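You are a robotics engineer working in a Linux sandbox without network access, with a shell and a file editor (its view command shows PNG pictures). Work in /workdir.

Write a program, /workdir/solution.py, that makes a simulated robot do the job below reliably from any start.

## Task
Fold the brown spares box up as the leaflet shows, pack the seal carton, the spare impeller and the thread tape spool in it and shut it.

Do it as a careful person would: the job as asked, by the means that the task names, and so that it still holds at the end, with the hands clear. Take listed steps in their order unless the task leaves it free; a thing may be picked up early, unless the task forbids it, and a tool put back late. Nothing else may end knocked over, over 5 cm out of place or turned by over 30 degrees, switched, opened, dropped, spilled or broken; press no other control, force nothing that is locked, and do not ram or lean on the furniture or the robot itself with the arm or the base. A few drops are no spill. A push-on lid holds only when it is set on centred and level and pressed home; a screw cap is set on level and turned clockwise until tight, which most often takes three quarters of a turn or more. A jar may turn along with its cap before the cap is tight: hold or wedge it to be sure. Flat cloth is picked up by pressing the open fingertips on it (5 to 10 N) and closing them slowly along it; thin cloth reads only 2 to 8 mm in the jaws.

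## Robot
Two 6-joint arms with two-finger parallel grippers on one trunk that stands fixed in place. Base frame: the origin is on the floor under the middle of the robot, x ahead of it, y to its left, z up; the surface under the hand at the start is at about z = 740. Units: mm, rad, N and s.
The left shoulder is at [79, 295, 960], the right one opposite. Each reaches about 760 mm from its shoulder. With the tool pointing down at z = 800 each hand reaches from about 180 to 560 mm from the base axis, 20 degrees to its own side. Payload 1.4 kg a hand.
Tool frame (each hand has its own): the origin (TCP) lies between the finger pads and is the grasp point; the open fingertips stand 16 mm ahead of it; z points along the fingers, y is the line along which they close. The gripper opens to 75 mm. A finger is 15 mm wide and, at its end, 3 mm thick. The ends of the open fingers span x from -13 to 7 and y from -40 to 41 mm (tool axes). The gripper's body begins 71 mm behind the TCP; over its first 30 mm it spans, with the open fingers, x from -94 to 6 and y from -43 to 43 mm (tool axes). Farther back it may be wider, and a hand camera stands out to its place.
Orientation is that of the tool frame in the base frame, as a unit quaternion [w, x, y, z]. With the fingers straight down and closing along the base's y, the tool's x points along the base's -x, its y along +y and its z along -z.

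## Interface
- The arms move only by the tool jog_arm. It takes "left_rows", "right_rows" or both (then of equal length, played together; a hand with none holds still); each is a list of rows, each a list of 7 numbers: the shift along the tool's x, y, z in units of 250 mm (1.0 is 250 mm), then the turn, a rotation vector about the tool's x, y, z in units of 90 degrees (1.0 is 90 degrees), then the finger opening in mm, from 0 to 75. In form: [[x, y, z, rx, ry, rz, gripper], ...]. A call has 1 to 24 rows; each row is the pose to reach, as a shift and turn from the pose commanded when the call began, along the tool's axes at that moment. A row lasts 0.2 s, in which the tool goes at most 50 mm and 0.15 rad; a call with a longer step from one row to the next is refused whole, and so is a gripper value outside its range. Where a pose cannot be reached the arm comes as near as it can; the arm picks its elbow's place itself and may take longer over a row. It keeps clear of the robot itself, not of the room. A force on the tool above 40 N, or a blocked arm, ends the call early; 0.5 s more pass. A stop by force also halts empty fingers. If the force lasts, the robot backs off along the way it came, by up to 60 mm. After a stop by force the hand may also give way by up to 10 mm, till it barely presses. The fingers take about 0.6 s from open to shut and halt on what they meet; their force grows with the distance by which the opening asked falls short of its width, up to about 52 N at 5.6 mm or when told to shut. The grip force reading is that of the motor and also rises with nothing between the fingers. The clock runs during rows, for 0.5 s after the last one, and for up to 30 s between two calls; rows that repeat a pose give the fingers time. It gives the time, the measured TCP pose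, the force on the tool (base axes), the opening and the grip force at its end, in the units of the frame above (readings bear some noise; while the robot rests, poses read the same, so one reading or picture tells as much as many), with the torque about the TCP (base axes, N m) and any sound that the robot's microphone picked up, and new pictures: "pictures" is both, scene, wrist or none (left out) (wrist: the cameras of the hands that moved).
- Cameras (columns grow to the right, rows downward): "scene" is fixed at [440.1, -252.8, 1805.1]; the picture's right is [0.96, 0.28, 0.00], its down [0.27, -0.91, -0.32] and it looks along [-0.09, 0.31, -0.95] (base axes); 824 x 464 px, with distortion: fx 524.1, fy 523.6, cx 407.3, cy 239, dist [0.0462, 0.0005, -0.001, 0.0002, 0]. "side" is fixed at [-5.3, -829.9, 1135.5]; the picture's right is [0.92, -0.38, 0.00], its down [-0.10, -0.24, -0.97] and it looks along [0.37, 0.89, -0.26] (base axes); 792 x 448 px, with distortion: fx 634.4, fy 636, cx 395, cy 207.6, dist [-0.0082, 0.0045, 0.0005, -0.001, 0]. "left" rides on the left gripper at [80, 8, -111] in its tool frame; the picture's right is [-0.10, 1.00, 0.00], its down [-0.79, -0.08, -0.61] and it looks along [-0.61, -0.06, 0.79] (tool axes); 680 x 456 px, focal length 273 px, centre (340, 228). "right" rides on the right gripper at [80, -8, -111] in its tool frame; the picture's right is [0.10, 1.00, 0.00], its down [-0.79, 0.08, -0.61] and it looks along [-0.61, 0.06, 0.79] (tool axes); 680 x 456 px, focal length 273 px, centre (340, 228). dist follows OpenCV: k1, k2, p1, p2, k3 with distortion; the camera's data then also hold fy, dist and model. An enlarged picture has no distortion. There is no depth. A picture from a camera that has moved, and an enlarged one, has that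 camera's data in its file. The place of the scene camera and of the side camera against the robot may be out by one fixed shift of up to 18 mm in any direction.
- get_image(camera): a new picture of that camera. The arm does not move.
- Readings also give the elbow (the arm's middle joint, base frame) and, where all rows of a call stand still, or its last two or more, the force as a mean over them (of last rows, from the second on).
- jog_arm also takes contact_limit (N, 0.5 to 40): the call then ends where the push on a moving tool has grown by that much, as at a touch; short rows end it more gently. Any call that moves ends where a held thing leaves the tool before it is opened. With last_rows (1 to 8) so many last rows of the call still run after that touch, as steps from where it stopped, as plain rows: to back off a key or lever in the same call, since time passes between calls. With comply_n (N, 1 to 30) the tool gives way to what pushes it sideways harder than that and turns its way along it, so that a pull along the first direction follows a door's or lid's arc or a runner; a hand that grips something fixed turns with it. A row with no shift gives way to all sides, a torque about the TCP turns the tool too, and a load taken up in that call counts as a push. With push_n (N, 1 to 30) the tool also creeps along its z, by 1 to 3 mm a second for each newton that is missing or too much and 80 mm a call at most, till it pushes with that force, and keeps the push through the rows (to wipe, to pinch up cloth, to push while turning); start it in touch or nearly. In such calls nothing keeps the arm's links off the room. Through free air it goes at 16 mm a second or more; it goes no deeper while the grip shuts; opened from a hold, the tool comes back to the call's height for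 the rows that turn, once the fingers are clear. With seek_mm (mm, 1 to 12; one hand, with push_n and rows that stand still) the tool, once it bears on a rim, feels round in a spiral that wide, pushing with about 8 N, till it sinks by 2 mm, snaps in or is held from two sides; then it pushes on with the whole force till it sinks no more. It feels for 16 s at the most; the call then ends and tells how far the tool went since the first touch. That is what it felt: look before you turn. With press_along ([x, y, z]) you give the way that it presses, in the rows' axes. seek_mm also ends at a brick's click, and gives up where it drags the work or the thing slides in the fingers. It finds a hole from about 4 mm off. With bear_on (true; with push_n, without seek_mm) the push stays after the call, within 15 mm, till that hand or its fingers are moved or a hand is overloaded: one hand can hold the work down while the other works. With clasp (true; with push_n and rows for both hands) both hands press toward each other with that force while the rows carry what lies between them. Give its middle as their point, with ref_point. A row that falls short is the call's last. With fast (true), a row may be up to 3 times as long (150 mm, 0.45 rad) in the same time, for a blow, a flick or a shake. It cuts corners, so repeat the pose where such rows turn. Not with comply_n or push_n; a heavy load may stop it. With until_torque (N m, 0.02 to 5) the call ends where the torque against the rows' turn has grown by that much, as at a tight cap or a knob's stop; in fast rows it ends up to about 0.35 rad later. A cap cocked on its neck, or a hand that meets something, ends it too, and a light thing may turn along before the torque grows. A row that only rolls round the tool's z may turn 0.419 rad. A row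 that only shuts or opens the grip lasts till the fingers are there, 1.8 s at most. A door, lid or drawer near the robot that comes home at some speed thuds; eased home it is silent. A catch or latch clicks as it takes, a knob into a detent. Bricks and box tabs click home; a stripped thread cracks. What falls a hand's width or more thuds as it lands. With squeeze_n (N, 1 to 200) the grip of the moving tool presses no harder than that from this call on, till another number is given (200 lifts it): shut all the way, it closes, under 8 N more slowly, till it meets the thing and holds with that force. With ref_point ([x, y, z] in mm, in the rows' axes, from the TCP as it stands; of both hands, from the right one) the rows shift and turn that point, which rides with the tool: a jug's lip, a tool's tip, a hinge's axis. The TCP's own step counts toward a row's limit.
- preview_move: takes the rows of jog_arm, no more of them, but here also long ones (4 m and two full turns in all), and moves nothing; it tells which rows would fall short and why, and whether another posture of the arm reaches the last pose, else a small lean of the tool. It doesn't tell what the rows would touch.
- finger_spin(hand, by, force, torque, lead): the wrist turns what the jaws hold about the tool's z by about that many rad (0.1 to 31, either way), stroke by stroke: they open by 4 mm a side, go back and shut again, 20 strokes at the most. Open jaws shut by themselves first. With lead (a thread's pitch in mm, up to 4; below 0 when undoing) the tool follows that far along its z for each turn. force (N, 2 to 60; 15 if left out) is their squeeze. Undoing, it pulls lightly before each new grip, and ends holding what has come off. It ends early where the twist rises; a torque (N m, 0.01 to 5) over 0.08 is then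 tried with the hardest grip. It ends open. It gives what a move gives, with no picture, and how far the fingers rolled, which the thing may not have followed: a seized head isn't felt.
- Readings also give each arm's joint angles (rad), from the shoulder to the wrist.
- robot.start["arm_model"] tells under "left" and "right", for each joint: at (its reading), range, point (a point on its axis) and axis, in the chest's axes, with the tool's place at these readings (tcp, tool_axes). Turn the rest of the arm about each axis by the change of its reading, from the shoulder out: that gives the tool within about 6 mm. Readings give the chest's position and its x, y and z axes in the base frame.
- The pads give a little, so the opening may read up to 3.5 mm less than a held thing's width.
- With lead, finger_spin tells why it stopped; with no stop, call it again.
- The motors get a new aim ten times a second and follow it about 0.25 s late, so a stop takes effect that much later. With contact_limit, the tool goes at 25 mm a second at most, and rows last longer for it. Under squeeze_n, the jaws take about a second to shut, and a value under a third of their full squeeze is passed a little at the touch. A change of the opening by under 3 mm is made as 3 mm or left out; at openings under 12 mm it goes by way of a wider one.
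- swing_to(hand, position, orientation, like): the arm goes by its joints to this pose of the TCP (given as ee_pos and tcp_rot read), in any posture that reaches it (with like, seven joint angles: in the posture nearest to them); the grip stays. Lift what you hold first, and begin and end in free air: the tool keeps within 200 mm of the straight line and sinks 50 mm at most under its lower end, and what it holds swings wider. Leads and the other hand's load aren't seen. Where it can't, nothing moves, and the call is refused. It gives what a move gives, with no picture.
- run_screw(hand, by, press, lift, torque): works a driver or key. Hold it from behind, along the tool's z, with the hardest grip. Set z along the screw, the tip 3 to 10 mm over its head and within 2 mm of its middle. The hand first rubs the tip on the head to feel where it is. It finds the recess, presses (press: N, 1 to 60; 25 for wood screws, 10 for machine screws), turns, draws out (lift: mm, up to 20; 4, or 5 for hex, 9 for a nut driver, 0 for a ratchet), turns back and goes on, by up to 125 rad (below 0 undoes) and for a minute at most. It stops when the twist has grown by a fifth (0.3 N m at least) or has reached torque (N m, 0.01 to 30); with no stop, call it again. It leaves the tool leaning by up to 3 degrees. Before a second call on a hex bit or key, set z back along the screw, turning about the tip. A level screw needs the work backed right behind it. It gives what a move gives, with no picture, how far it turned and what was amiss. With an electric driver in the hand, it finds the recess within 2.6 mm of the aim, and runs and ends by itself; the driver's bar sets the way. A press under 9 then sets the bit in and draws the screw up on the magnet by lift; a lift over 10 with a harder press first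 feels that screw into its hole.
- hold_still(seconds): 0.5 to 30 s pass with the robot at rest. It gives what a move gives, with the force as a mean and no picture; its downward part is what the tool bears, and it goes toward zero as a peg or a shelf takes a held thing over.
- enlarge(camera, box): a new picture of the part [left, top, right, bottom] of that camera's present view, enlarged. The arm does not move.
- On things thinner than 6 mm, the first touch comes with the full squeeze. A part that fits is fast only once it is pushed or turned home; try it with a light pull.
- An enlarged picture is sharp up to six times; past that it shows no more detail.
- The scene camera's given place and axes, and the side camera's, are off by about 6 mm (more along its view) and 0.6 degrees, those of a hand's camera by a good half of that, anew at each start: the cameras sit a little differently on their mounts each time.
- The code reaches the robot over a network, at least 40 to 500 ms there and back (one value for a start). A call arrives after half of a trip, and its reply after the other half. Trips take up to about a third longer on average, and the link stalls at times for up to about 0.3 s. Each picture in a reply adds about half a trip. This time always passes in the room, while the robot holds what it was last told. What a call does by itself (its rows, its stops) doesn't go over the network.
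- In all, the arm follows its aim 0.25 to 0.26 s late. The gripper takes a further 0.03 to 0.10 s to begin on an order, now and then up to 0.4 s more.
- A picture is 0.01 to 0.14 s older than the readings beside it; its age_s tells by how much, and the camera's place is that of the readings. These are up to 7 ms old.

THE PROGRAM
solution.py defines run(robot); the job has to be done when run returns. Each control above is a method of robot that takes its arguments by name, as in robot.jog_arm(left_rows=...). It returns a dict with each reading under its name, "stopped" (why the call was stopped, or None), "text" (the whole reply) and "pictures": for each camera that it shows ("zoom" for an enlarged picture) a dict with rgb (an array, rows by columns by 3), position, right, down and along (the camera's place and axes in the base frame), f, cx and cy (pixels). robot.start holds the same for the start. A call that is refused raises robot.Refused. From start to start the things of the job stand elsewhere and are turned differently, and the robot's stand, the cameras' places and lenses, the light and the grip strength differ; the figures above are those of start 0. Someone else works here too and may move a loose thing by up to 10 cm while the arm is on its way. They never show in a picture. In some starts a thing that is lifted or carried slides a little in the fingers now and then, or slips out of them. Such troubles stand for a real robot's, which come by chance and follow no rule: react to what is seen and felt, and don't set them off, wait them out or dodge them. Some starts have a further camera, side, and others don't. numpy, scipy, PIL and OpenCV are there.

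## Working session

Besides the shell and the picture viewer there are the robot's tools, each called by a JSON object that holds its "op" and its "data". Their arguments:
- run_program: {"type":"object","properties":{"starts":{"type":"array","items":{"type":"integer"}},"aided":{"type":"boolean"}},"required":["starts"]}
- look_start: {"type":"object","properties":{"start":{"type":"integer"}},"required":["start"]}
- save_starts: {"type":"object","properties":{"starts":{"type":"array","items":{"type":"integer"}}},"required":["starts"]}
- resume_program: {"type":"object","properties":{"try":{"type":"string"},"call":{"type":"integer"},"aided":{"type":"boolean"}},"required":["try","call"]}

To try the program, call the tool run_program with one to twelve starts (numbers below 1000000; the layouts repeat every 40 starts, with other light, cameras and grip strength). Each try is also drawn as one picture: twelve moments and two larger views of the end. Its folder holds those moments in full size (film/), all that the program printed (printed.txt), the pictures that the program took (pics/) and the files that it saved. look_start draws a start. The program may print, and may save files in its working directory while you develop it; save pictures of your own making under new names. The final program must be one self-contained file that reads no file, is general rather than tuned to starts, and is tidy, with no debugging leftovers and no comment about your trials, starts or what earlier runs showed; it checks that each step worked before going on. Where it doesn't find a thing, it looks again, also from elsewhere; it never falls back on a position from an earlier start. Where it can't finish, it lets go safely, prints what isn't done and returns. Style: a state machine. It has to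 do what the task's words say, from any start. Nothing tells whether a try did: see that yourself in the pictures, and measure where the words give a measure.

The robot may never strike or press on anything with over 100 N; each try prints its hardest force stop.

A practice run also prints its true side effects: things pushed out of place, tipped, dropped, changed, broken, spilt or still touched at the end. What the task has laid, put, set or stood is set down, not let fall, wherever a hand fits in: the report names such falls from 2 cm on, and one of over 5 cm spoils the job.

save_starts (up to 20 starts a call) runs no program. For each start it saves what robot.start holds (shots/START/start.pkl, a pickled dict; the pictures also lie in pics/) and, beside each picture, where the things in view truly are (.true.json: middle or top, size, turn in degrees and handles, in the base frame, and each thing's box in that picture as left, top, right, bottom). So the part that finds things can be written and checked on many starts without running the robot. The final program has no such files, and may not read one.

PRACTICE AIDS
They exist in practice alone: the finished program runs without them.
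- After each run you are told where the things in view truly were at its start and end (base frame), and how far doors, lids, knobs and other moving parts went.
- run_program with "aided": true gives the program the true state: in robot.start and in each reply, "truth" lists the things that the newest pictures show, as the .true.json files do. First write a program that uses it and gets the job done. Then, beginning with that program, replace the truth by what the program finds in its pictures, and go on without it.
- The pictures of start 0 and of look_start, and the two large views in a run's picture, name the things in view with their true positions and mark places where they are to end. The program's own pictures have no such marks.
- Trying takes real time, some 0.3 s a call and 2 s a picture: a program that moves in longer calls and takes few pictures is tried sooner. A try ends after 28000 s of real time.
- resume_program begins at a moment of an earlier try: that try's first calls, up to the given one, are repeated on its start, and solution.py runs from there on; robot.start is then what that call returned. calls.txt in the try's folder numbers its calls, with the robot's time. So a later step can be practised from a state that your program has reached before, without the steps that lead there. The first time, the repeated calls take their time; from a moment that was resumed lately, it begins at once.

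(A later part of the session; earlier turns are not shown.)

```bash
cd /workdir && sed -n 857,1330p job.py
```

```text
class Folder:
    """The steps that are done on the box."""

    def __init__(self, rig, scout):
        self.rig, self.belief, self.scout, self.planner = rig, rig.belief, scout, Planner(rig, scout)
        self.carrier = Carrier(rig, scout)
        self.outcomes = ()
        self.tight = []     # sides that may be in a wing's way
        self.reseated = Counter()
        self.lid_went_down = False

    def note(self, *args, **options):
        pass

    def leg(self, pose, **options):
        R, t = self.belief.box()
        return dict(tip=R @ pose[0] + t, R=R @ pose[1], **options)

    def local(self, point):
        R, t = self.belief.box()
        return (point - t) @ R

    def miss(self, hand, pose):
        """How far the fingertips are from a pose, in the box frame."""
        return self.local(self.rig.tip(hand)[0]) - pose[0]

    def insist(self, hand, pose, direction):
        """Pushes harder along a direction of the box frame while a crease holds the fingertips back; gives by how much."""
        force, extra = self.rig.arms[hand].force, 0
        for _ in range(4):
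            short = -self.miss(hand, pose) @ direction
            if short < 1.5 or extra > 3.5:
                break
            extra = min(extra + .3 + .2 * short, 4)
            self.rig.move(hand, dict(force=force + extra * self.belief.box()[0] @ direction, rows=2), dict())
        return extra

    def approach(self, hand, pose, grip):
        """Goes to a pose by the box and looks at it from there."""
        self.rig.travel(hand, **self.leg(pose), grip=grip)
        before = self.belief.x[Belief.BOX].copy()
        self.check(hand)
        if np.linalg.norm(self.planner.change(before, self.belief.x[Belief.BOX]) * Planner.LEVER) > 22:
            raise Trouble('the box has been moved')

    def check(self, hand, guesses=({},)):
        if not self.belief.explain([self.rig.glance(hand)], guesses):
            raise Trouble('the box does not look as expected')

    def has_card(self, hand):
        if self.rig.arms[hand].gap > 4:     # the jaws may be late
            self.rig.move(hand, dict(grip=0, rows=4))
        return 1 < self.rig.arms[hand].gap < 5

    def prepare(self, ways, holding=()):
        """Chooses how to do a step, having first slid the box to where it can be done."""
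        planner, self.outcomes = self.planner, ()
        planner.chosen, planner.barred = [], []
        wanted, all_ways, holding = len(holding), planner.clear_of_box(ways), planner.clear_of_box(holding)
        if not all_ways or wanted and not holding:
            raise Trouble('the box leaves the hand no room')
        planner.pair(all_ways, holding)
        for count in range(18):
            self.scout.spot_parts(self.rig.overview())
            planner.map_room()
            ways = planner.surest(all_ways, holding) if count % 6 == 0 else ways
            here, margins = self.belief.x[Belief.BOX], (.07, .14, .22) if count else (.12,)
            choice = next(filter(None, (planner.at(here, ways, holding, margin) for margin in margins)), None)
            if choice:
                self.note('plan', choice[0], choice[1].label, choice[2] and choice[2].label)
                self.rig.park(other(choice[0]))
                self.outcomes = choice[1].outcomes
                planner.chosen = [(hand, way) for hand, way in zip((choice[0], other(choice[0])), choice[1:]) if way]
                return choice
            route = planner.station(ways, holding, .22) or planner.station(ways, holding, .14)
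            if not route and self.carrier.clear_away():
                continue
            route = route or planner.station(ways, holding, .09)
            if route and (slide := planner.carrier(route)):
                self.slide(*slide)
                planner.barred = []
            elif not route and planner.failed:
                planner.failed = []
            elif not route:
                break
        raise Trouble('there is no place at which the hands reach the box')

    def slide(self, goal, hand, way):
        """Slides the box over the bench: by a standing side, or under two fingertips while it is flat."""
        rig, by_side = self.rig, isinstance(way, Grasp)
        self.note('slide', hand, way.label, goal[:2], deg(goal[2]))
        self.rig.park(other(hand))
        if by_side:
            self.approach(hand, way.pose(40), way.GAP)
            if self.belief.angles()[way.name] < 45:
                raise Trouble('the side lies too low to slide the box by')
            way.angles[way.name] = 87 if way.angles['F'] > 80 else min(self.belief.angles()[way.name] + way.rise, 87)
            rig.move(hand, self.leg(way.pose(), step=10), dict(grip=0, rows=5))
            if not self.has_card(hand):
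                raise Trouble('the side is not between the fingers')
        else:
            self.hold(hand, way, 5)
        rows, path = [], self.planner.path(goal)
        force = 0 * Z if by_side else 2 * unit([*(path[-1] - path[0])[:2], 0]) - 5 * Z
        for place in path[1:]:
            self.belief.x[Belief.BOX] = place
            rows += rig.line(hand, **self.leg(way.pose()), force=force)
        rig.play(hand, rows)
        if by_side:
            rig.move(hand, dict(rows=2), dict(grip=way.GAP - 6, rows=4), self.leg(way.pose(45)), dict(grip=75, rows=2))
            self.belief.box_nudged(way.rise / 2, way.rise / 8)
        else:
            rig.move(hand, dict(rows=2), dict(force=-2 * Z, rows=4))
            self.let_go(hand, way)
        self.measure(hand)

    def ease_out(self, name):
        hand, way, _ = self.prepare(handles([name], self.belief.angles()))
        self.slide(self.belief.x[Belief.BOX].copy(), hand, way)

    def hold(self, hand, way, press=12):
        self.approach(hand, way.pose(30), way.GAP)
        self.rig.move(hand, self.leg(way.pose(6)), self.leg(way.pose(-2), step=3))
        self.rig.move(hand, self.leg(way.pose(), force=-press * Z))
        self.belief.box_nudged(4, 1)

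    def let_go(self, hand, way):
        self.rig.move(hand, dict(force=0 * Z), self.leg(way.pose(30)))
        self.belief.box_nudged(3, 1)

    def measure(self, hand, spread=8, otherwise=(), **expected):
        """Looks how far the creases stand after a step that may also have nudged the box."""
        self.belief.expect(spread, **expected)
        self.belief.box_nudged()
        self.check(hand, [{}, *otherwise])
        self.note(' seen', {n: f'{self.belief.angles()[n]:.0f}+-{self.belief.spread(n):.1f}' for n in expected}, truth=True)

    def pinch(self, hand, way):
        """Lifts the edge of a flat panel so that it stays off the bench."""
        rig, arm, width, tilt = self.rig, self.rig.arms[hand], way.width, -4
        gap = width + 7
        middle = width + 4.5 - gap / 2

        def tilting_moment():
            moment = arm.moment - np.cross(TIP * arm.pose[1][:, 2] / 1000, arm.felt)
            return -moment @ self.belief.box()[0] @ way.axis

        def rolled(tilt):
            pose = way.pose(middle - gap / 2, 3, tilt, -gap / 2)
            return self.leg(pose, force=-7 / max(np.hypot(*pose[1][:2, 2]), .44) * Z, point=-way.outer * gap / 2 * Y)

        self.approach(hand, way.pose(middle, 30, tilt), 75)
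        rig.move(hand, self.leg(way.pose(middle, 8, tilt), grip=gap, rows=3), self.leg(way.pose(middle, -1.5, tilt), step=3))
        rig.move(hand, self.leg(way.pose(middle, 1, tilt), force=-16 * Z))
        for count in range(16):     # until both fingertips bear
            outer_bears = tilting_moment() <= -.004 * gap
            if count and not outer_bears:
                break
            tilt += .5 if outer_bears else -2
            rig.move(hand, self.leg(way.pose(middle, 1, tilt), rows=2))
        moments = [tilting_moment()]  # dev
        tilt -= .5 * (tilting_moment() > .1)
        rig.move(hand, self.leg(way.pose(middle, 1, tilt), rows=2))
        moments += [tilting_moment()]  # dev
        rig.move(hand, dict(grip=width - 10, rows=8), squeeze_n=9 * arm.eased)      # less than makes the inner finger slide
        moments += [tilting_moment()]  # dev
        gap, middle = arm.gap, (self.local(rig.tip(hand)[0]) - way.origin) @ way.out - 2
        gaps, level = [gap], tilt  # dev
        for goal, step in ((6, 1.2), (20, 3), (32, 3), (Pinch.TILT, 4)):
            if arm.gap < width - 8:
                break
            rig.move(hand, *map(rolled, between(tilt, goal, step)))
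            tilt = goal
            gaps.append(arm.gap)  # dev
        else:
            rig.dwell(6)
        self.note('pinched', way.label[1:3], way.name, level, count, round(arm.eased, 2), *moments, gaps, truth=True)
        if tilt > 20:
            rig.move(hand, *map(rolled, between(tilt, 20, 5)))
        arm.grip = arm.gap
        rig.move(hand, dict(grip=75, force=0 * Z, rows=3), self.leg(way.pose(middle - gap / 2, 25, min(tilt, 15), -37)),
                 self.leg(way.pose(5, 45, 5, -37)), squeeze_n=200)
        likely = np.interp(tilt, [20, 32, Pinch.TILT], [0, 7, 18])
        self.measure(hand, 5, [{way.name: 18 * (likely < 10)}], **{way.name: likely})

    def scoop(self, hand, way):
        """Gets the outer finger under a lifted edge and shuts the jaws; gives how far from the crease the tips are."""
        rig, tilt, angle = self.rig, way.SCOOP, self.belief.angles()[way.name]
        edge_x, edge_w = way.width * cos(angle), way.width * sin(angle)
        depth = min((edge_w - 5) / cos(tilt), 20)
        x, w, radius = edge_x + depth * sin(tilt), edge_w - depth * cos(tilt), way.width - depth

        def outer_tip(x, w, **options):
            return self.leg(way.pose(x, w, tilt, 16), **options)

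        self.approach(hand, way.pose(x + 22, edge_w + 20, tilt, 16), 32)
        rig.move(hand, outer_tip(x + 10, w + 4, step=8), outer_tip(x + 6, w, step=4))
        rig.settle(hand, 1.5)
        rig.move(hand, outer_tip(x - 1, w, step=3))
        rig.settle(hand)
        rig.move(hand, dict(grip=4, rows=4), dict(), squeeze_n=10)
        rig.move(hand, self.leg(way.polar(radius - 1, 90 + tilt), step=4), dict(grip=0), dict(rows=2), squeeze_n=200)
        return radius

    def swing(self, hand, way):
        """Takes a lifted panel by its faces and bends it so far that it stays nearly upright."""
        rig, radius = self.rig, self.scoop(hand, way)
        top = way.top if way.width - radius > 10 else 75       # a shallow hold only serves to raise the edge further
        angle, held = 90 + way.SCOOP, self.has_card(hand)
        if held:
            rig.move(hand, *[self.leg(way.polar(radius, a), force=-np.interp(a, [100, 130], [3, 6]) * Z)
                             for a in between(angle, top, 4)])
            rig.dwell(12 if top > 120 else 5)
            self.note(' held', way.width - radius, hand=hand, truth=True)
            angle = max(springs_back_to(top), angle)
            rig.move(hand, *[self.leg(way.polar(radius, a), force=0 * Z) for a in between(top, angle, 4)])
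        rig.move(hand, dict(grip=24, rows=4), self.leg(way.polar(way.width + 15, angle)), self.leg(way.viewing(), grip=75))
        if held and top == way.FULL:      # the ears have rubbed on the walls beside them
            self.belief.expect(4, **{way.name + ear: -11 for ear in 'FB'})
        self.measure(hand, 6, [{way.name: a} for a in (0, 20, 40, 62)], **{way.name: springs_back_to(top) if held else 20})
        return held and top == way.top and (top == way.FULL or self.belief.angles()[way.name] > springs_back_to(top) - 8)

    def lift_edge(self, hand, way):
        for _ in range(6):
            if way.width * sin(self.belief.angles()[way.name]) > 12.5:
                return
            self.pinch(hand, way)
        raise Trouble(f'the edge of panel {way.name} does not come up')

    def stand(self, names):
        """Stands up whichever of these sides is handiest; the first one may only be raised enough to turn the box by."""
        angles, tops = self.belief.angles(), [Swing.FULL] + [Swing.PART] * (not self.planner.standing_sides())
        hand, way, _ = self.prepare([(Swing if angles[name] > 17 else Stand)(name, side, lean, top) for name in names
                                     for side in (1, -1) for lean in (-12, 0, 12, 25, 35) for top in tops])
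        for _ in range(3):
            self.lift_edge(hand, way)
            if self.swing(hand, way):
                return
            if self.belief.angles()[way.name] < 20:     # the finger has pushed at the edge instead of getting under it
                self.pinch(hand, way)

    def lift_inner_wall(self):
        hand, way, _ = self.prepare([Pinch('I', side, lean) for side in (1, -1) for lean in (-12, 0, 12, 25, 35)])
        self.lift_edge(hand, way)

    def turn_an_ear(self, names):
        angles = self.belief.angles()
        spots = [150, 205] + ([-85, -150] if angles['I'] < 5 else [100])
        hand, way, hold = self.prepare([EarTurn(name, angles, flip, lean) for name in names for flip in (1, -1)
                                        for lean in (-12, 0, 12)], holds(*spots))
        self.rig.park(hand)
        self.hold(other(hand), hold)
        self.turn_ear(hand, way)
        self.let_go(other(hand), hold)

    def turn_ear(self, hand, way):
        rig, side = self.rig, way.name[0]
        self.approach(hand, way.first(40), 62)
        way.angles = self.belief.angles()
        start, rest = way.start(), springs_back_to(way.TOP)
        rig.move(hand, self.leg(way.first(), step=10), dict(grip=0, rows=7))
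        rig.move(hand, self.leg(way.at(start), rows=2), *[self.leg(way.at(a)) for a in between(start, way.TOP, 5)])
        self.rig.dwell(12)
        self.note(' turned', hand=hand, truth=True)
        blocked = np.linalg.norm(self.miss(hand, way.at(way.TOP))) > 6
        rig.move(hand, *[self.leg(way.at(a)) for a in between(way.TOP, rest, 5)])
        rig.move(hand, dict(grip=24, rows=4), self.leg(way.at(rest, 40)), dict(grip=75, rows=2))
        self.measure(hand, 3, **{way.name: rest - 15 * blocked, side: way.SIDE})
        if blocked:
            self.planner.note_failure()

    def raise_wall(self, hand, way):
        rig, radius, inward = self.rig, self.scoop(hand, way.inner), self.belief.box()[0] @ Y
        if not self.has_card(hand):
            raise Trouble('the inner wall is not between the fingers')
        rig.move(hand, *[self.leg(way.by_inner_wall(*k[:2], radius), force=k[2] * inward - k[3] * Z) for k in filled_in(way.RISE, 5)])
        self.note(' rise', hand=hand, truth=True)
        self.insist(hand, way.by_inner_wall(*way.RISE[-1, :2], radius), Y)
        rig.dwell(7)
        self.note(' risen', hand=hand, truth=True)
        rig.move(hand, dict(force=0 * Z, rows=3), *[self.leg(way.by_inner_wall(wall, 20, radius)) for wall in between(85, way.RAISED, 6)])
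        rig.move(hand, dict(grip=30, rows=4), self.leg(way.by_inner_wall(way.RAISED, 20, 72), step=12),
                 self.leg(way.deep(way.RAISED, way.FLAT, 80), grip=75, rows=3))
        self.belief.expect(1.5, T=2)
        self.measure(hand, 5, F=way.RAISED, I=26)

    def break_top(self, hand, way):
        """With the jaws nearly in line with the wall, their depth does not hang on how the creases stand."""
        rig, wall, Rb = self.rig, np.clip(self.belief.angles()['F'], 45, 58), self.belief.box()[0]
        self.approach(hand, way.deep(wall, way.FLAT, 80), 75)
        pose, deeper = way.deep(wall, way.FLAT), 0
        for count in range(4):      # the closing jaws may ride up on the bent inner wall
            rig.move(hand, dict(grip=30 if count else 75, rows=3), self.leg(way.deep(wall, way.FLAT, -deeper), step=10))
            rig.settle(hand)
            rig.move(hand, dict(grip=4, rows=8), dict(rows=2), dict(grip=0), dict(rows=2))
            short = -self.miss(hand, pose) @ pose[1][:, 2]
            self.note(' deep', deeper, short, self.miss(hand, pose), hand=hand, truth=True)
            if -1 < short < 1.5:
                break
            deeper = np.clip(deeper + .6 * (short - .3), -3, 4)

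        def legs(*path):
            return [self.leg(way.deep(w, t), force=outward * Rb @ (sin(w) * way.out - cos(w) * Z) - down * Z)
                    for w, t, outward, down in filled_in(path, 10)]

        broken, steep = (way.LOW, way.TOP, 6, 0), (*way.AGAIN, -3, 3)
        rig.move(hand, *legs((wall, way.FLAT, 2, 0), ((wall + way.LOW) / 2, 55, 6, 0), broken))
        if np.linalg.norm(self.miss(hand, way.deep(way.LOW, way.TOP))) > 25:
            raise Trouble('the top of the front wall does not bend')
        rig.dwell(10)
        self.note(' top', hand=hand, truth=True)
        rig.move(hand, *legs(broken, (60, 60, -3, 1.5), steep))     # a push on a wall that leans far out would tip the box
        self.insist(hand, way.deep(*way.AGAIN), Y)
        rig.dwell(9)
        self.note(' again', hand=hand, truth=True)
        rig.move(hand, *legs(steep, (way.RAISED, 55, 0, 0)), dict(grip=36, rows=4), self.leg(way.deep(way.RAISED, 60, 80)),
                 dict(grip=75, rows=2))
        self.measure(hand, 5, F=way.RAISED, T=52, I=15)

    def tuck(self, hand, way):
        """Rolls the inner wall over and squeezes it against the front wall until its tabs click into their slots."""
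        rig, self.rig.clicks = self.rig, 0
        self.approach(hand, way.behind(self.belief.angles()['F'], 10, 60), 75)
        wall, inward = self.belief.angles()['F'], self.belief.box()[0] @ Y
        rig.move(hand, self.leg(way.behind(wall, 10), step=10))
        rig.settle(hand, 2)
        rig.move(hand, self.leg(way.behind(wall), step=4), *[
            self.leg(way.behind(a), force=min(1 + (a - wall) / 10, way.TUCK[0, 3]) * inward) for a in between(wall, 90, 5)])
        stiff = 1 + self.insist(hand, way.behind(90), Y) / way.TUCK[0, 3]
        self.note(' up', stiff, self.miss(hand, way.behind(90)), hand=hand, truth=True)
        for stage in zip(way.TUCK, way.TUCK[1:]):
            rig.move(hand, *[self.leg(way.astride(*k[:3]), grip=k[2], force=stiff * (k[3] * inward - k[4] * Z)) for k in filled_in(stage, 6)])
        self.note(' roll', self.miss(hand, way.astride(*way.TUCK[-1, :3])), hand=hand, truth=True)
        if np.linalg.norm(self.miss(hand, way.astride(*way.TUCK[-1, :3]))) > 20:
            raise Trouble('the inner wall does not roll over')
        self.clamp(hand, way)

    def clamp(self, hand, way):
        """Squeezes the inner wall over its slots. A light hold, pressed down, then slips and drags the tabs in."""
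        rig = self.rig
        rig.move(hand, self.leg(way.astride(9, 0, 12), grip=12, force=0 * Z, rows=10), dict(rows=2))
        self.note(' clamp', hand=hand, truth=True)
        for squeeze in (12, 18):
            if rig.clicks:
                break
            rig.move(hand, dict(grip=15, rows=3), self.leg(way.astride(16, 0, 12), rows=3), squeeze_n=200)
            rig.move(hand, dict(grip=0, rows=7), squeeze_n=squeeze)
            for push in (16, 22, 26, 29, 32):
                if not rig.clicks:
                    rig.move(hand, dict(force=-push * Z), dict(rows=4))
            self.note(' drag', squeeze, rig.arms[hand].force[2], hand=hand, truth=True)
            rig.move(hand, dict(force=0 * Z))
        rig.move(hand, self.leg(way.pose(-3.5, 12, 0), grip=40 if rig.clicks else 75, rows=5), self.leg(way.pose(-3.5, 80, 0), step=10),
                 dict(grip=75, rows=2), squeeze_n=200)
        self.measure(hand, 1 if rig.clicks else 8, way.outcomes[-5:], **way.LOCKED)

    def roll(self):
        hand, way, hold = self.prepare([Roll(side, lean) for side in (1, -1) for lean in (0, 10)], holds(100, 150))
        self.rig.park(hand)
        self.hold(other(hand), hold)
        if self.belief.angles()['T'] < 35 and self.belief.angles()['F'] < 12:
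            self.raise_wall(hand, way)
        if self.belief.angles()['T'] < 35 and self.belief.angles()['F'] > 12:
            self.break_top(hand, way)
        if self.belief.angles()['T'] > 35 and self.belief.angles()['F'] < 75:
            self.tuck(hand, way)
        if self.belief.angles()['F'] > 75 and not self.rig.clicks:
            self.approach(hand, way.pose(-3.5, 80, 0), 75)
            self.rig.move(hand, self.leg(way.pose(-3.5, 9, 0), grip=36, step=10))
            self.clamp(hand, way)
        self.let_go(other(hand), hold)

    def grasp_wall(self, hand, way, press=5):
        self.approach(hand, way.pose(45), way.GAP)
        self.rig.move(hand, self.leg(way.pose(), step=10), dict(grip=0, rows=5))
        self.has_wall(hand)
        self.rig.move(hand, self.leg(way.pose(), force=-press * Z))
        self.belief.box_nudged(4, 2)

    def has_wall(self, hand):
        if not 6 < self.rig.arms[hand].gap < 14:
            raise Trouble('the front wall is not between the fingers')

    def release_wall(self, hand, way):
        self.rig.move(hand, dict(force=0 * Z), dict(grip=26, rows=4), self.leg(way.pose(32), step=12))

    def raise_back_wall(self):
        """The wall springs half way back when the box is set down again."""
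        rig = self.rig
        hand, way, _ = self.prepare(wall_grasps(Tip, self.belief.angles()['base']))

        def tip_to(angle):
            rig.move(hand, *[self.leg(way.at(a), force=-np.interp(a, [45, way.TOP], [.5, 4]) * Z) for a in between(way.start, angle, 4)])
            way.start = angle
            self.note(' tipped', angle, self.miss(hand, way.pose()), hand=hand, truth=True)
            self.has_wall(hand)

        self.grasp_wall(hand, way, .5)
        tip_to(way.TOP)
        rig.dwell(12)
        self.has_wall(hand)
        tip_to(0)
        self.release_wall(hand, way)
        rig.move(hand, self.leg(way.pose(60), grip=75))
        self.belief.expect(.1, base=0)
        self.belief.expect(3, lid=0)
        self.measure(hand, 6, [{'B': 0}, {'B': 20}], B=way.REST)

    def fold_one(self, names):
        """A wing would turn the box, so the other hand holds it; the flap only presses it on the bench."""
        rig, angles = self.rig, self.belief.angles()
        hand, way, hold = self.prepare([Fold(name, angles, flip, lean) for name in names for flip in (1, -1)
                                        for lean in (0, 16, 32, 46)], () if 'flap' in names else wall_grasps())
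        if hold:
            rig.park(hand)
            self.grasp_wall(other(hand), hold)
        self.approach(hand, way.at(way.start(), 60), 75)
        way.angles = self.belief.angles()
        start, rest = way.start(), springs_back_to(way.top)
        self.note(' before', way.angles['B'], way.angles['lid'], way.angles[way.name], hand=hand, truth=True)
        rig.move(hand, self.leg(way.at(start), step=10))
        rig.settle(hand, 2)
        self.note(' astride', hand=hand, truth=True)
        rig.move(hand, dict(grip=4, rows=10), dict(rows=2), dict(grip=0), dict(rows=2))
        self.note(' closed', self.miss(hand, way.at(start)), hand=hand, truth=True)
        if not self.has_card(hand):
            raise Trouble(f'panel {way.name} is not between the fingers')
        rig.move(hand, *[self.leg(way.at(a)) for a in between(start, way.top, 4)])
        rig.dwell(12)
        self.note(' held', self.miss(hand, way.at(way.top)), hand=hand, truth=True)
        short = not self.has_card(hand) or np.linalg.norm(self.miss(hand, way.at(way.top))) > 10
        rig.move(hand, *[self.leg(way.at(a)) for a in between(way.top, rest, 4)])
        rig.move(hand, dict(grip=30, rows=4), self.leg(way.at(rest, 35), step=10), self.leg(way.at(rest, 60), grip=75))
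        if hold:
            self.release_wall(other(hand), hold)
        self.belief.expect(3, B=way.angles['B'], lid=way.angles['lid'])
        self.measure(hand, 4, way.outcomes[:4], **{way.name: rest - 25 * short})

    def push_lid(self, hand, way, path):
        """Gives how far the fingertips end from where they should, in the box frame."""
        Rb = self.belief.box()[0]
        for a, b in zip(path, path[1:]):
            steps = np.linspace(a, b, int(np.abs(np.subtract(b, a) / [5, 5, 5, 7]).max()) + 2)[1:]
            self.rig.move(hand, *[self.leg(way.at(*k), grip=k[3], force=Rb @ way.push(*k), point=way.rear * k[3] / 2 * Y) for k in steps])
            self.note(' lid', b, self.miss(hand, way.at(*b)), hand=hand, truth=True)
        return self.miss(hand, way.at(*path[-1]))

    def push_lid_upright(self):
        """One hand holds the front wall while the other pushes the back wall and the lid up against the ears."""
        rig, angles = self.rig, self.belief.angles()
        ways = [Shut(angles, side, lean, u) for side in (1, -1) for u in (-25, 0, 25) for lean in (-12, 0, 12, 25)]
        hand, way, hold = self.prepare(ways, wall_grasps())
        rig.park(hand)
        self.grasp_wall(other(hand), hold)
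        self.approach(hand, way.at(*way.start, 70), 75)
        angles = self.belief.angles()
        start = np.array([angles['B'], angles['lid'], -35, 75])
        rig.move(hand, self.leg(way.at(*start - [3, 0, 0, 0]), step=10))
        if self.push_lid(hand, way, [start, *way.RAISE])[1] > 6:
            raise Trouble('something keeps the lid from coming upright')
        rig.dwell(5)
        return hand, way, hold

    def lower(self, hand, way):
        """Lowers a part into the box in stages, and takes it out again if the hand comes to rest on a wall."""
        self.rig.move(hand, self.leg(way.pose(way.ABOVE - 6)))
        for up in (45, 28, 5):
            self.rig.move(hand, self.leg(way.pose(up), step=6), dict())
            if up > 5 and self.miss(hand, way.pose(up))[2] < 14:
                self.rig.settle(hand, 1.5)
            if self.miss(hand, way.pose(up))[2] > (8 if up > 5 else 20):
                self.rig.move(hand, self.leg(way.pose(way.ABOVE), step=8))
                raise Trouble('something keeps the hand from coming down into the box')
            self.note('  lower', up, self.miss(hand, way.pose(up)))
```

```bash
cd /workdir && sed -n 1330,1589p job.py
```

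```text
            self.note('  lower', up, self.miss(hand, way.pose(up)))

    def make_handy(self, part):
        """Brings a part to where a hand can take it in a way that also fits into the box."""
        carrier = self.carrier
        if carrier.move_aside(part):
            return
        around = cKDTree(shell([-100, -100, 0], [100, 100, 200], 20) + [*part.place[:2], BENCH])
        if carrier.failed:
            carrier.failed = []
        elif self.planner.distance_from(around, self.belief.x[None, Belief.BOX])[0] > 14:
            carrier.pull(part)
        else:       # the box is in the way
            ways = handles('LR', self.belief.angles())
            for way in ways:
                way.reserved = dict.fromkeys(HANDS, around)
            self.prepare(ways)

    def pack(self, part):
        scout, carrier = self.scout, self.carrier
        needed = {lean: carrier.room_needed(part, lean) for lean in Put.LEANS}
        ways = [Put(part, direction, lean, needed[lean], scout.packed_beside(part)) for lean in needed if needed[lean]
                for direction in part.directions()]
        ways = [way for way in ways if way.fits]
        if not ways:
            return self.make_handy(part)
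        hand, way, _ = self.prepare(ways)
        place = part.place
        take = next(iter(carrier.takes(hand, part, [way.take.lean], carrier.trees(hand, part))), None)
        if take is None:
            return None
        carrier.pick(hand, part, take)
        try:
            self.approach(hand, way.pose(way.ABOVE), 0)
            carrier.still_holds(hand, part)
            self.lower(hand, way)
        except Trouble:
            carrier.still_holds(hand, part)
            carrier.set_down(hand, part, take, place)
            raise
        borne = self.miss(hand, way.pose(5))[2]     # by the floor or by another part
        self.leave(hand, way, part, 4 if borne < 2.5 else 8 + borne)

    def reseat(self, part):
        self.reseated[part] += 1
        ways = [Reseat(part, direction, lean, self.scout.packed_beside(part)) for lean in Put.LEANS for direction in part.directions()]
        hand, way, _ = self.prepare([way for way in ways if way.fits])
        self.approach(hand, way.pose(way.ABOVE), way.gap)
        self.lower(hand, way)
        self.rig.move(hand, dict(grip=0, rows=7), squeeze_n=Rig.PART_SQUEEZE)
        self.leave(hand, way, part, 9)

    def leave(self, hand, way, part, up):
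        """Edges a part at some height to its place in the box, sets it down and looks whether it is there."""
        rig, scout = self.rig, self.scout
        rig.move(hand, self.leg(way.pose(up), step=3), self.leg(way.pose(up, way.final), step=3))
        if self.miss(hand, way.pose(up, way.final))[2] < 3:     # or else it does not hang free
            rig.settle(hand, 2)
        rig.move(hand, self.leg(way.pose(way.LOWEST, way.final), step=3))
        self.note(' put', part.name, way.final, hand=hand, truth=True)
        self.carrier.release(hand, way.gap, way.ABOVE)
        self.belief.box_nudged(2, 1)
        rig.move(hand, dict(grip=75, rows=2))
        R, t = self.belief.box()
        scout.put_down(part, (R @ way.lands + t) * [1, 1, 0] + self.belief.x[Belief.BOX][2] * Z, way.lands)
        if part not in scout.spot_parts(rig.glance(hand)):
            scout.put_down(part, None)
        self.note(' packed', part.name, part.spot, truth=True)

    def shut(self):
        rig = self.rig
        hand, way, hold = self.push_lid_upright()
        path = way.CLOSE.copy()
        too_high = self.push_lid(hand, way, path[:4])[2]        # then the jaws lie nearer to the crease and have to shut further
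        path[4:7, 3] = np.clip(path[3, 3] - 1.3 * too_high - 2 * self.planner.failures(hand, way), 22, path[3, 3])
        ahead = self.push_lid(hand, way, path[3:5])[1]
        self.release_wall(other(hand), hold)
        rig.park(other(hand))
        if self.push_lid(hand, way, path[4:6])[1] > ahead + 7:
            self.tight = ['L', 'R']
            self.push_lid(hand, way, path[5:1:-1])
            raise Trouble('a wing does not go in')
        if self.push_lid(hand, way, path[5:7])[2] > 6:
            self.push_lid(hand, way, path[6:3:-1])
            raise Trouble('the flap does not go in')
        self.push_lid(hand, way, path[6:9])
        self.press_lid(hand, way)

    def press_lid(self, hand, way):
        """Holds the lid down for a while, so that its creases take a set."""
        rig, down = self.rig, way.CLOSE[-1]
        self.push_lid(hand, way, way.CLOSE[-2:])
        rig.move(hand, self.leg(way.at(*down), force=-8 * Z))
        rig.dwell(15)
        self.note(' pressed', hand=hand, truth=True)
        self.lid_went_down = self.miss(hand, way.at(*down))[2] < 6
        rig.move(hand, dict(force=0 * Z, rows=3), self.leg(way.at(*down, 12), step=2), self.leg(way.at(*down, 70), grip=75, step=6))
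        if not self.lid_went_down:
            raise Trouble('something keeps the lid from going down')
        self.measure(hand, 3, way.outcomes[-3:-1], **way.SHUT)

    def shut_fully(self):
        hand, way, _ = self.prepare([PressShut(self.belief.angles(), side, lean, 0) for side in (1, -1) for lean in (-12, 0, 12, 25)])
        self.approach(hand, way.at(*way.CLOSE[-2], 50), 75)
        self.press_lid(hand, way)


# ---------------------------------------------------------------- the state machine

class State(Enum):
    SURVEY = 'finding the blank and the parts'
    SIDES = 'standing the sides up'
    BACK_EARS = 'turning the back ears in'
    FRONT_EARS = 'turning the front ears in'
    FRONT_WALL = 'rolling the front wall over the ears'
    BACK_WALL = 'raising the back wall'
    WINGS = 'folding the wings and the flap'
    PACK = 'packing the parts'
    SHUT = 'shutting the lid'
    RECOVER = 'letting go and looking anew'
    DONE = 'done'


class Job:
    """Each state checks whether its step is done and passes on, or else has a go at it and stays."""

    GOES = 20       # in any one state

    def __init__(self, robot):
        self.rig = Rig(robot)
        self.belief, self.scout = self.rig.belief, Scout(self.rig)
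        self.folder = Folder(self.rig, self.scout)
        self.state = self.interrupted = State.SURVEY
        self.goes = Counter()

    @property
    def troubles(self):
        """What a step may raise; a picture that makes no sense may also upset the reckoning."""
        return Trouble, self.rig.robot.Refused, ArithmeticError, LookupError, ValueError, cv2.error

    def run(self):
        while self.state is not State.DONE:
            self.goes[self.state] += 1
            if self.goes[self.state] > self.GOES * (2 if self.state is State.RECOVER else 1):
                return self.give_up()
            try:
                self.state = getattr(self, self.state.name.lower())()
            except self.troubles as trouble:
                print(f'While {self.state.value}: {trouble}.')
                if self.state is not State.RECOVER:
                    self.interrupted = self.state
                    self.folder.planner.note_failure()
                self.state = State.RECOVER
        print('The box is folded, packed and shut.')

    def short_of(self, **angles):
        return [name for name, angle in angles.items() if self.belief.angles()[name] < angle]

    def survey(self):
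        self.scout.survey()
        return State.SIDES

    def sides(self):
        names = self.short_of(L=83, R=83)
        if not names:
            return State.BACK_EARS
        self.folder.stand(names)
        return State.SIDES

    def back_ears(self):
        names = self.short_of(LB=76, RB=76)
        if not names:
            return State.FRONT_EARS
        self.folder.turn_an_ear(names)
        return State.BACK_EARS

    def front_ears(self):
        names = self.short_of(LF=76, RF=76)
        if not names:
            return State.FRONT_WALL
        if len(names) == 2 and self.short_of(I=13):     # later the ears would be in the hand's way
            self.folder.lift_inner_wall()
        else:
            self.folder.turn_an_ear(names)
        return State.FRONT_EARS

    def front_wall(self):
        if self.rig.clicks and not self.short_of(F=82):
            self.belief.expect(.5, **Roll.LOCKED, L=89.7, R=89.7, LF=89.6, RF=89.6)
            return State.BACK_WALL
        self.folder.roll()
        return State.FRONT_WALL

    def back_wall(self):
        if self.short_of(base=12):
            self.belief.expect(.1, base=0)
            if not self.short_of(B=28):
                return State.WINGS
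        self.folder.raise_back_wall()
        return State.BACK_WALL

    def wings(self):
        names = self.short_of(LW=82, RW=82) or self.short_of(flap=62)
        if not names:
            return State.PACK
        self.folder.fold_one(names)
        return State.WINGS

    def pack(self):
        for part in self.scout.parts:
            self.scout.locate(part)
            if part.spot is None:
                self.folder.pack(part)
                return State.PACK
        self.scout.count_packed()
        if any(part.spot is None for part in self.scout.parts):
            return State.PACK
        for part in self.scout.parts:
            if part.in_the_way() and self.folder.reseated[part] < 3:
                self.folder.reseat(part)
                return State.PACK
        return State.SHUT

    def shut(self):
        if self.folder.tight:
            self.folder.ease_out(self.folder.tight.pop())
            return State.SHUT
        if self.short_of(B=78, lid=74):
            self.folder.shut()
            return State.SHUT
        if self.short_of(B=83, lid=88) or not self.folder.lid_went_down:
            self.folder.shut_fully()
            return State.SHUT
        for hand in HANDS:
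            self.rig.park(hand)
        return State.DONE

    def let_go(self):
        last = self.rig.last_moved
        for hand in (last, other(last)):
            self.rig.back_off(hand)
        for hand in (last, other(last)):
            self.rig.park(hand)

    def recover(self):
        self.let_go()
        if self.interrupted is not State.SURVEY:
            self.scout.look_round(self.folder.outcomes)
        return self.interrupted

    def give_up(self):
        with suppress(*self.troubles):
            self.let_go()
        steps = list(State)[:-2]
        first = steps.index(self.interrupted if self.state is State.RECOVER else self.state)
        print('Not done:', '; '.join(state.value for state in steps[first:]))


def run(robot):
    Job(robot).run()
```

```bash
cd /workdir && grep -n "class Rig" core.py && sed -n "$(grep -n 'class Rig' core.py | cut -d: -f1),\$p" core.py
```

```text
640:class Rig:
class Rig:
    """Both arms, moved in true coordinates, and the cameras."""

    REST = {'left': (np.array([250, 450, 960.]), upright(-X)), 'right': (np.array([250, -480, 960.]), upright(-X))}
    PART_SQUEEZE = 20
    MOST_GIVE, MOST_LAG = .13, 84       # how far a joint and the tool may be held back before the arm counts as blocked

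    def __init__(self, robot):
        self.robot, self.belief = robot, Belief()
        self.arms = {hand: Arm(robot.start, hand) for hand in HANDS}
        self.reply = robot.start
        self.obstacles, self.clicks, self.last_moved = {}, 0, HANDS[0]

    def take(self, reply):
        self.reply = reply
        self.clicks += reply['text'].partition('heard:')[2].count('click')
        for arm in self.arms.values():
            arm.read(reply)

    def joints(self, hand):
        """The true joint angles."""
        arm = self.arms[hand]
        return arm.q + self.belief.offsets(hand) + arm.bend(arm.q, arm.force, arm.pose[0])[0]

    def tip(self, hand):
        return self.arms[hand].chain.tip(self.joints(hand))

    def solve(self, hand, tip, R, margin=.03):
        return self.arms[hand].chain.solve(tip, R, margin, self.belief.offsets(hand))

    def aim(self, hand):
        """The true joint angles that the arm was last sent to."""
        arm = self.arms[hand]
        return self.joints(hand) if arm.aim is None else arm.aim + self.belief.offsets(hand)

    def view(self, picture, camera):
        view = View(picture, camera)
        if camera in HANDS:
            arm = self.arms[camera]
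            view.chain, view.q = arm.chain, self.joints(camera) - self.belief.offsets(camera)
            view.mount, view.mount_axes = arm.pose[1].T @ (view.place - arm.pose[0]), view.axes @ arm.pose[1]
            eye = view.mount + self.belief.x[Belief.MOUNT[camera]][:3], view.mount_axes
            finger = np.array([(6, 0, 16), (6, 3, 16), (-5, 0, 16), (-47, 0, -27), (-95, 0, -47), (8, 11, -15),
                               (9, 26, -53), (9, 0, -58), (-95, 26, -54), (9, 24, -66)]) + arm.gap / 2 * Y
            for points in (finger, finger * [1, -1, 1], shell([-95, -45, -100], [10, 45, -54], 200)):
                view.hide_hull(points, *eye)
            if arm.load is not None:
                view.hide_hull(arm.load, *eye)
        for hand, arm in self.arms.items():
            if hand != camera:
                view.hide(arm.chain.surface(self.joints(hand), arm.gap, LINKS), *self.belief.camera(view), 14)
        view.hide_shelf(*self.belief.camera(view))
        return view

    def glance(self, hand):
        """A picture from a hand's camera."""
        view = self.view(self.robot.get_image(camera=hand)['pictures'][hand], hand)
        if self.arms[hand].gap > 74:
            self.belief.see_fingers(view)
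        self.belief.renew(Belief.PLAY[hand], 0, [.002, .003, .003, .004, .004, .004])
        return view

    def overview(self):
        return self.view(self.robot.get_image(camera='scene')['pictures']['scene'], 'scene')

    def row(self, hand, q, grip, force, at):
        """The command that brings the links to q while the point `at` pushes with `force`."""
        arm = self.arms[hand]
        aim = q - self.belief.offsets(hand)
        if arm.aim is not None:
            arm.sense = np.clip(arm.sense + (aim - arm.aim) / .003, -1, 1)
        arm.aim, arm.force, arm.grip = aim, force, grip
        give, (p, _, points, axes) = arm.bend(q, force, at)[1], arm.chain.links(q)
        arm.eased = 1 / max(1, np.abs(give).max() / self.MOST_GIVE, np.linalg.norm(give @ np.cross(axes, p - points)) / self.MOST_LAG)
        beyond, give = arm.bend(q, force * arm.eased, at)
        return (*arm.chain.links(aim - beyond + give + FRICTION * arm.sense + arm.trim)[:2], grip)

    def line(self, hand, tip=None, R=None, grip=None, force=None, step=20, rows=1, point=(0, 0, 0)):
        """Rows along a straight line; what is left out stays. `point`, from the tips in the tool's axes, pushes."""
        arm, q = self.arms[hand], self.aim(hand)
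        (tip0, R0), grip0, force0 = arm.chain.tip(q), arm.grip, arm.force
        shift = np.zeros(3) if tip is None else tip - tip0
        spin = np.zeros(3) if R is None else log_rot(R @ R0.T)
        more = np.zeros(3) if force is None else force - force0
        wider = 0 if grip is None else grip - grip0
        count = int(np.ceil(max(rows, np.linalg.norm(shift) / step, np.linalg.norm(spin) / .09, np.linalg.norm(more) / 4)))
        out = []
        for s in np.arange(1, count + 1) / count:
            t, Rs = tip0 + s * shift, exp_rot(s * spin) @ R0
            q = self.solve(hand, t, Rs, -.02)
            if q is None:
                raise Trouble(f'the {hand} hand cannot reach {t.round()}')
            out.append(self.row(hand, q, grip0 + s * wider, force0 + s * more, t + Rs @ point))
        return out

    def play(self, hand, rows, **options):
        """Sends rows to an arm, in steps and calls that are not too long."""
        arm, self.last_moved = self.arms[hand], hand
        while rows:
            steps = []
            for (p0, R0, *_), (p, R, grip) in zip([arm.command] + rows, rows):
                spin = log_rot(R @ R0.T)
                count = int(max(np.linalg.norm(p - p0) / 45, np.linalg.norm(spin) / .135)) + 1
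                steps += [(p0 + s * (p - p0), exp_rot(s * spin) @ R0, grip) for s in np.arange(1, count + 1) / count]
            (p0, R0), part, rows = arm.command, steps[:24], steps[24:]
            self.take(self.robot.jog_arm(**options, **{hand + '_rows': [
                [*map(float, R0.T @ (p - p0) / 250), *map(float, log_rot(R0.T @ R) / rad(90)), float(np.clip(grip, 0, 75))]
                for p, R, grip in part]}))
            arm.command = part[-1][:2]
            stop, short = self.reply['stopped'], re.search(r'out of reach.*?row (\d+)', self.reply['text'])
            if short and not stop:      # the command stays as near to that row as it could come
                arm.rest()
                arm.command = part[min(int(short.group(1)), len(part)) - 1][:2]
                raise Trouble(f'the {hand} hand falls short of where it was sent')
            if not stop:
                continue
            second = self.arms[other(hand)]     # a stop sets the commands of both arms to their poses
            wanted, arm.command, second.command = second.command, arm.pose, second.pose
            arm.exact = second.exact = False
            if 'left the tool' not in stop:     # which is also said of card that shifts between the fingers
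                arm.rest()
                second.rest()
                raise Trouble(f'a move was stopped: {stop}')
            if second.force.any():
                self.play(second.hand, [(*wanted, second.grip)] * 2)
                self.last_moved = hand
            row = re.search(r'row (\d+)', stop)
            rows = part[min(int(row.group(1)) if row else 24, len(part) - 1):] + rows

    def move(self, hand, *legs, **options):
        """Plays straight legs, each a dict of line()'s arguments."""
        self.play(hand, [row for leg in legs for row in self.line(hand, **leg)], **options)

    def make_exact(self, hand):
        """Rows count from the last command, which a stop leaves in doubt; a swing on the spot sets it anew."""
        arm = self.arms[hand]
        place, R = arm.command
        with suppress(self.robot.Refused):
            self.take(self.robot.swing_to(hand=hand, position=place.tolist(), like=self.reply[hand + '_joint angles'],
                                          orientation=np.roll(Rotation.from_matrix(R).as_quat(), 1).tolist()))
            arm.exact = not self.reply['stopped']

    def settle(self, hand, tolerance=1.0):
        """Makes up for the joints' friction until a hand in free air is where it was sent."""
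        arm, q = self.arms[hand], self.aim(hand)
        tip, _ = arm.chain.tip(q)
        _, _, points, axes = arm.chain.links(q)
        levers = np.linalg.norm(np.cross(axes, tip - points), axis=1)
        for _ in range(6):
            if np.linalg.norm(self.tip(hand)[0] - tip) < tolerance:
                break
            error = q - self.joints(hand)
            error[np.abs(error) * levers < .35 * tolerance] = 0
            sense = np.where(error, np.sign(error), arm.sense)
            arm.trim = np.clip(arm.trim + error - .15 * FRICTION * (sense - arm.sense), -.025, .025)
            arm.sense = sense
            self.play(hand, [self.row(hand, q, arm.grip, arm.force, tip)] * 2)

    def touch_down(self, hand):
        """Lowers a hand in steps until the bench bears it; False if there is nothing to bear it."""
        arm, heights = self.arms[hand], [np.inf, self.tip(hand)[0][2]]
        for _ in range(9):
            self.shift(hand, -4 * Z)
            heights.append(self.tip(hand)[0][2])
            if heights[-3] - heights[-1] < 2.5 or heights[-2] - heights[-1] < 1.5 and arm.felt[2] > 3:
                return True
        return heights[-1] > BENCH - 20

    def shift(self, hand, *moves):
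        """Moves a hand slowly on from where it was last sent."""
        tips = self.arms[hand].chain.tip(self.aim(hand))[0] + np.cumsum(moves, 0)
        self.move(hand, *(dict(tip=tip, step=3) for tip in tips), dict())

    def arm_trees(self, hand, joints, gaps):
        """Trees of an arm in some postures: as it truly stands, and as the robot takes it to stand when it keeps clear of itself."""
        chain, offsets = self.arms[hand].chain, self.belief.offsets(hand)
        return tuple(cKDTree(np.vstack([chain.surface(q - off, gap, radii) for q, gap in zip(joints, gaps)]))
                     for off, radii in ((0, LINKS), (offsets, KEPT_CLEAR)))

    def parked_trees(self, hand):
        return self.arm_trees(hand, [self.arms[hand].chain.solve(*self.REST[hand])], [75])

    def surroundings(self, hand):
        """Trees of all that a hand has to keep clear of: the things, and the other arm."""
        (R, t), second = self.belief.box(), other(hand)
        return (cKDTree(np.vstack([panel_points(self.belief.angles()) @ R.T + t, *self.obstacles.values()])),
                *self.arm_trees(second, [self.aim(second)], [self.arms[second].gap]))

    def clearance(self, hand, q, gap, trees, bench=True):
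        arm, read = self.arms[hand], q - self.belief.offsets(hand)
        points, wider = arm.chain.surface(q, gap), arm.chain.surface(read, gap, KEPT_CLEAR)
        if arm.load is not None:
            p, R = arm.chain.links(q)[:2]
            points = np.vstack([points, arm.load @ R.T + p])
        room = [tree.query(p, distance_upper_bound=40)[0].min() for tree, p in zip(trees, (points, points, wider))]
        room += [arm.chain.room_to_upper_arm(read), trunk_distance(points).min()]
        if room[-1] < 50:
            room.append(trunk_distance(arm.chain.surface(read, gap)).min() - 3)
        return min(*room, points[:, 2].min() - BENCH if bench else 40, 40)

    def travel(self, hand, tip, R, grip):
        """Takes a hand through free air to a pose."""
        arm = self.arms[hand]
        if not arm.exact:
            self.make_exact(hand)
        start, goal = self.aim(hand), self.solve(hand, tip, R, -.01)
        if goal is None:
            raise Trouble(f'the {hand} hand cannot reach {tip.round()}')
        trees, gap, arm.trim = self.surroundings(hand), max(grip, arm.gap), np.zeros(6)
        ends = [(arm.chain.tip(q)[0], self.clearance(hand, q, gap, trees)) for q in (start, goal)]

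        def steps(a, b, size):
            return np.linspace(a, b, int(np.abs(b - a).max() / size) + 2)[1:]

        def free(a, b, margin):
            for q in steps(a, b, .05):
                here = arm.chain.tip(q)[0]
                wanted = min([margin] + [room - 2 + margin / 150 * np.linalg.norm(here - end) for end, room in ends])
                if self.clearance(hand, q, gap, trees) < wanted:
                    return False
            return True

        def raised(q, by):
            t, Rq = arm.chain.tip(q)
            for way in (Z, unit(Z - Rq[:, 2]), -Rq[:, 2]):
                up = self.solve(hand, t + by * way, Rq)
                if up is not None:
                    return up
            return q - by / 400 * np.array([0, 1, 0, 0, 0, 0])

        routes = [[]] + [[raised(start, a), raised(goal, b)] for a, b in ((40, 40), (90, 40), (40, 90), (100, 100), (170, 170))]
        random, offsets = np.random.default_rng(0), self.belief.offsets(hand)
        routes += [[r[0], raised((r[0] + r[1]) / 2, 60) + random.normal(0, .25, 6), r[1]] for r in routes[1:] * 8]
        for margin, via in [(25, via) for via in routes[:14]] + [(margin, via) for margin in (16, 9) for via in routes]:
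            route = [start] + [np.clip(q - offsets, arm.chain.low + .04, arm.chain.high - .04) + offsets for q in via] + [goal]
            if all(free(a, b, margin) for a, b in zip(route, route[1:])):
                path = [q for a, b in zip(route, route[1:]) for q in steps(a, b, .055)]
                return self.play(hand, [self.row(hand, q, grip, np.zeros(3), tip) for q in path + [goal]],
                                 squeeze_n=200 if arm.load is None else self.PART_SQUEEZE)
        raise Trouble(f'the {hand} hand finds no free way to {tip.round()}')

    def park(self, hand):
        tip, R = self.REST[hand]
        if np.linalg.norm(self.tip(hand)[0] - tip) > 40:
            self.travel(hand, tip, R, 75)

    def dwell(self, seconds):
        self.take(self.robot.hold_still(seconds=seconds))

    def back_off(self, hand):
        """Sets down what a hand carries, lets go and draws the fingers out."""
        arm = self.arms[hand]
        if arm.load is not None and arm.gap > 15:
            with suppress(Trouble):
                self.move(hand, dict(tip=self.tip(hand)[0] * [1, 1, 0] + (BENCH + 5) * Z, step=5), contact_limit=8)
        arm.load, arm.aim = None, None
        tip, R = self.tip(hand)
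        if tip[2] > BENCH + 200:
            return
        with suppress(Trouble):
            self.move(hand, dict(force=0 * Z, rows=2), dict(grip=min(arm.gap + (26 if arm.gap < 36 else 10), 75), rows=4), squeeze_n=200)
        away = unit((tip - self.tip(other(hand))[0]) * [1, 1, 0])
        for aside, way in product((0, .4, 1), (-R[:, 2], unit(Z - R[:, 2]), Z)):
            if self.solve(hand, tip + 60 * (way + aside * away), R) is not None:
                with suppress(Trouble):
                    return self.move(hand, dict(tip=tip + 60 * (way + aside * away), step=8))
```

```bash
cd /workdir && ls; ls tries 2>/dev/null | tail -20; cat summ.py | head -50
```

```text
__pycache__
a.log
b.log
bel.py
boxm.py
build.py
cal1.py
cal2.py
cal3.py
cand_100.py
cand_103.py
cand_116.py
core.py
core_12.py
core_13.py
core_14.py
core_15.py
core_16.py
core_17.py
core_18.py
core_19.py
core_20.py
core_21.py
core_22.py
core_v1.py
core_v2.py
crop.py
cs.py
d1.txt
d2.txt
d3.txt
dev.py
drops.py
dry.py
dry20.txt
dry_out.txt
e1.py
e19.py
e2.py
e20.py
e21.py
e22.py
e23.py
e24.py
e25.py
e26.py
e27.py
e28.py
e29.py
e3.py
e30.py
e31.py
e32.py
e33.py
e4.py
ed.py
ends.py
exp_ears.py
exp_pinch.py
fallback_095.py
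final.py
final_old.py
fold.py
fr.py
geo.py
gp.py
jd.py
job.py
job_12.py
job_13.py
job_14.py
job_15.py
job_16.py
job_17.py
job_18.py
job_19.py
job_20.py
job_21.py
job_22.py
job_23.py
job_24.py
job_v1.py
job_v2.py
job_v3.py
kin.py
last.py
leaf.py
lib0.py
lib1.py
lib2.py
lint.py
m.png
m1.png
m116a.png
m116b.png
mm.py
mont.py
p1.py
p2.py
p3.py
p4.py
p5.py
p6.py
p7.py
p8.py
p9.py
pc.py
pics
pk.py
pst.py
pst2.py
reach.py
rect.py
relook.py
runs
scan.py
scan2.py
scan3.py
shots
solution.py
start0
state
stub.py
summ.py
sv.py
sv_15.py
sv_16.py
sv_17.py
sv_18.py
sv_19.py
sv_20.py
sv_21.py
sv_v2.py
sv_v3.py
t1.py
t10.py
t11.py
t12.py
t13.py
t14.py
t15.py
t16.py
t17.py
t18.py
t19.py
t2.py
t20.py
t208.py
t21.py
t22.py
t23.py
t23b.py
t24.py
t25.py
t3.py
t4.py
t5.py
t6.py
t7.py
t8.py
t9.py
t_b.py
t_b2.py
t_cal.py
t_cart.py
t_clr.py
t_ekf.py
t_fold.py
t_fold2.py
t_fold3.py
t_fold4.py
t_fold5.py
t_fold6.py
t_g.py
t_hold.py
t_look.py
t_low.py
t_m.py
t_m2.py
t_meet.py
t_meet2.py
t_meet3.py
t_meet4.py
t_parts.py
t_pick.py
t_r.py
t_s.py
t_slip.py
t_x.py
tips.py
top.py
top2.py
vis.py
wrap.py
import sys,glob,re
for d in sorted(glob.glob(f'/workdir/runs/{sys.argv[1]}_start*'),key=lambda d:int(d.split('start')[-1])):
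    fn=d+'/log.txt' if glob.glob(d+'/log.txt') else d+'/printed.txt'
    L=open(fn).read().split('\n'); st=[l for l in L if l.startswith('== ')]
    from collections import Counter
    c=Counter(l.split()[1] for l in st)
    print(d.split('/')[-1], ' '.join(f'{k[:7]}{v}' for k,v in c.items()), st[-1].split()[3:5] if st else '')
    for i,l in enumerate(L):
        if l.startswith(('While','Not done','The box is','CRASH')): print('   ',i+1,l[:130].replace('While ',''))
```

```bash
cd /workdir; ls runs | tail -30; d=$(ls -d runs/117_start303); ls $d | head; grep -n -i "blocked" $d/log.txt $d/calls.txt | cut -c1-300
```

```text
114_start289
114_start292
114_start297
115_start270
116_start300
116_start301
116_start302
116_start303
116_start304
116_start305
116_start306
116_start307
116_start308
116_start309
116_start310
116_start311
117_start300
117_start303
117_start310
117_start320
117_start321
117_start322
117_start323
117_start324
117_start325
117_start326
117_start327
117_start328
119_start328
120_start328
calls.txt
film
film.png
log.txt
look005X.pkl
look093.pkl
pics
printed.txt
s0.pkl
s101.pkl
runs/117_start303/log.txt:68:  # 367 stopped in row 4 (right hand): the arm was blocked; the commanded pose is now the measured one
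runs/117_start303/log.txt:69:While rolling the front wall over the ears: a move was stopped: stopped in row 4 (right hand): the arm was blocked; the commanded pose is now the measured one.
```

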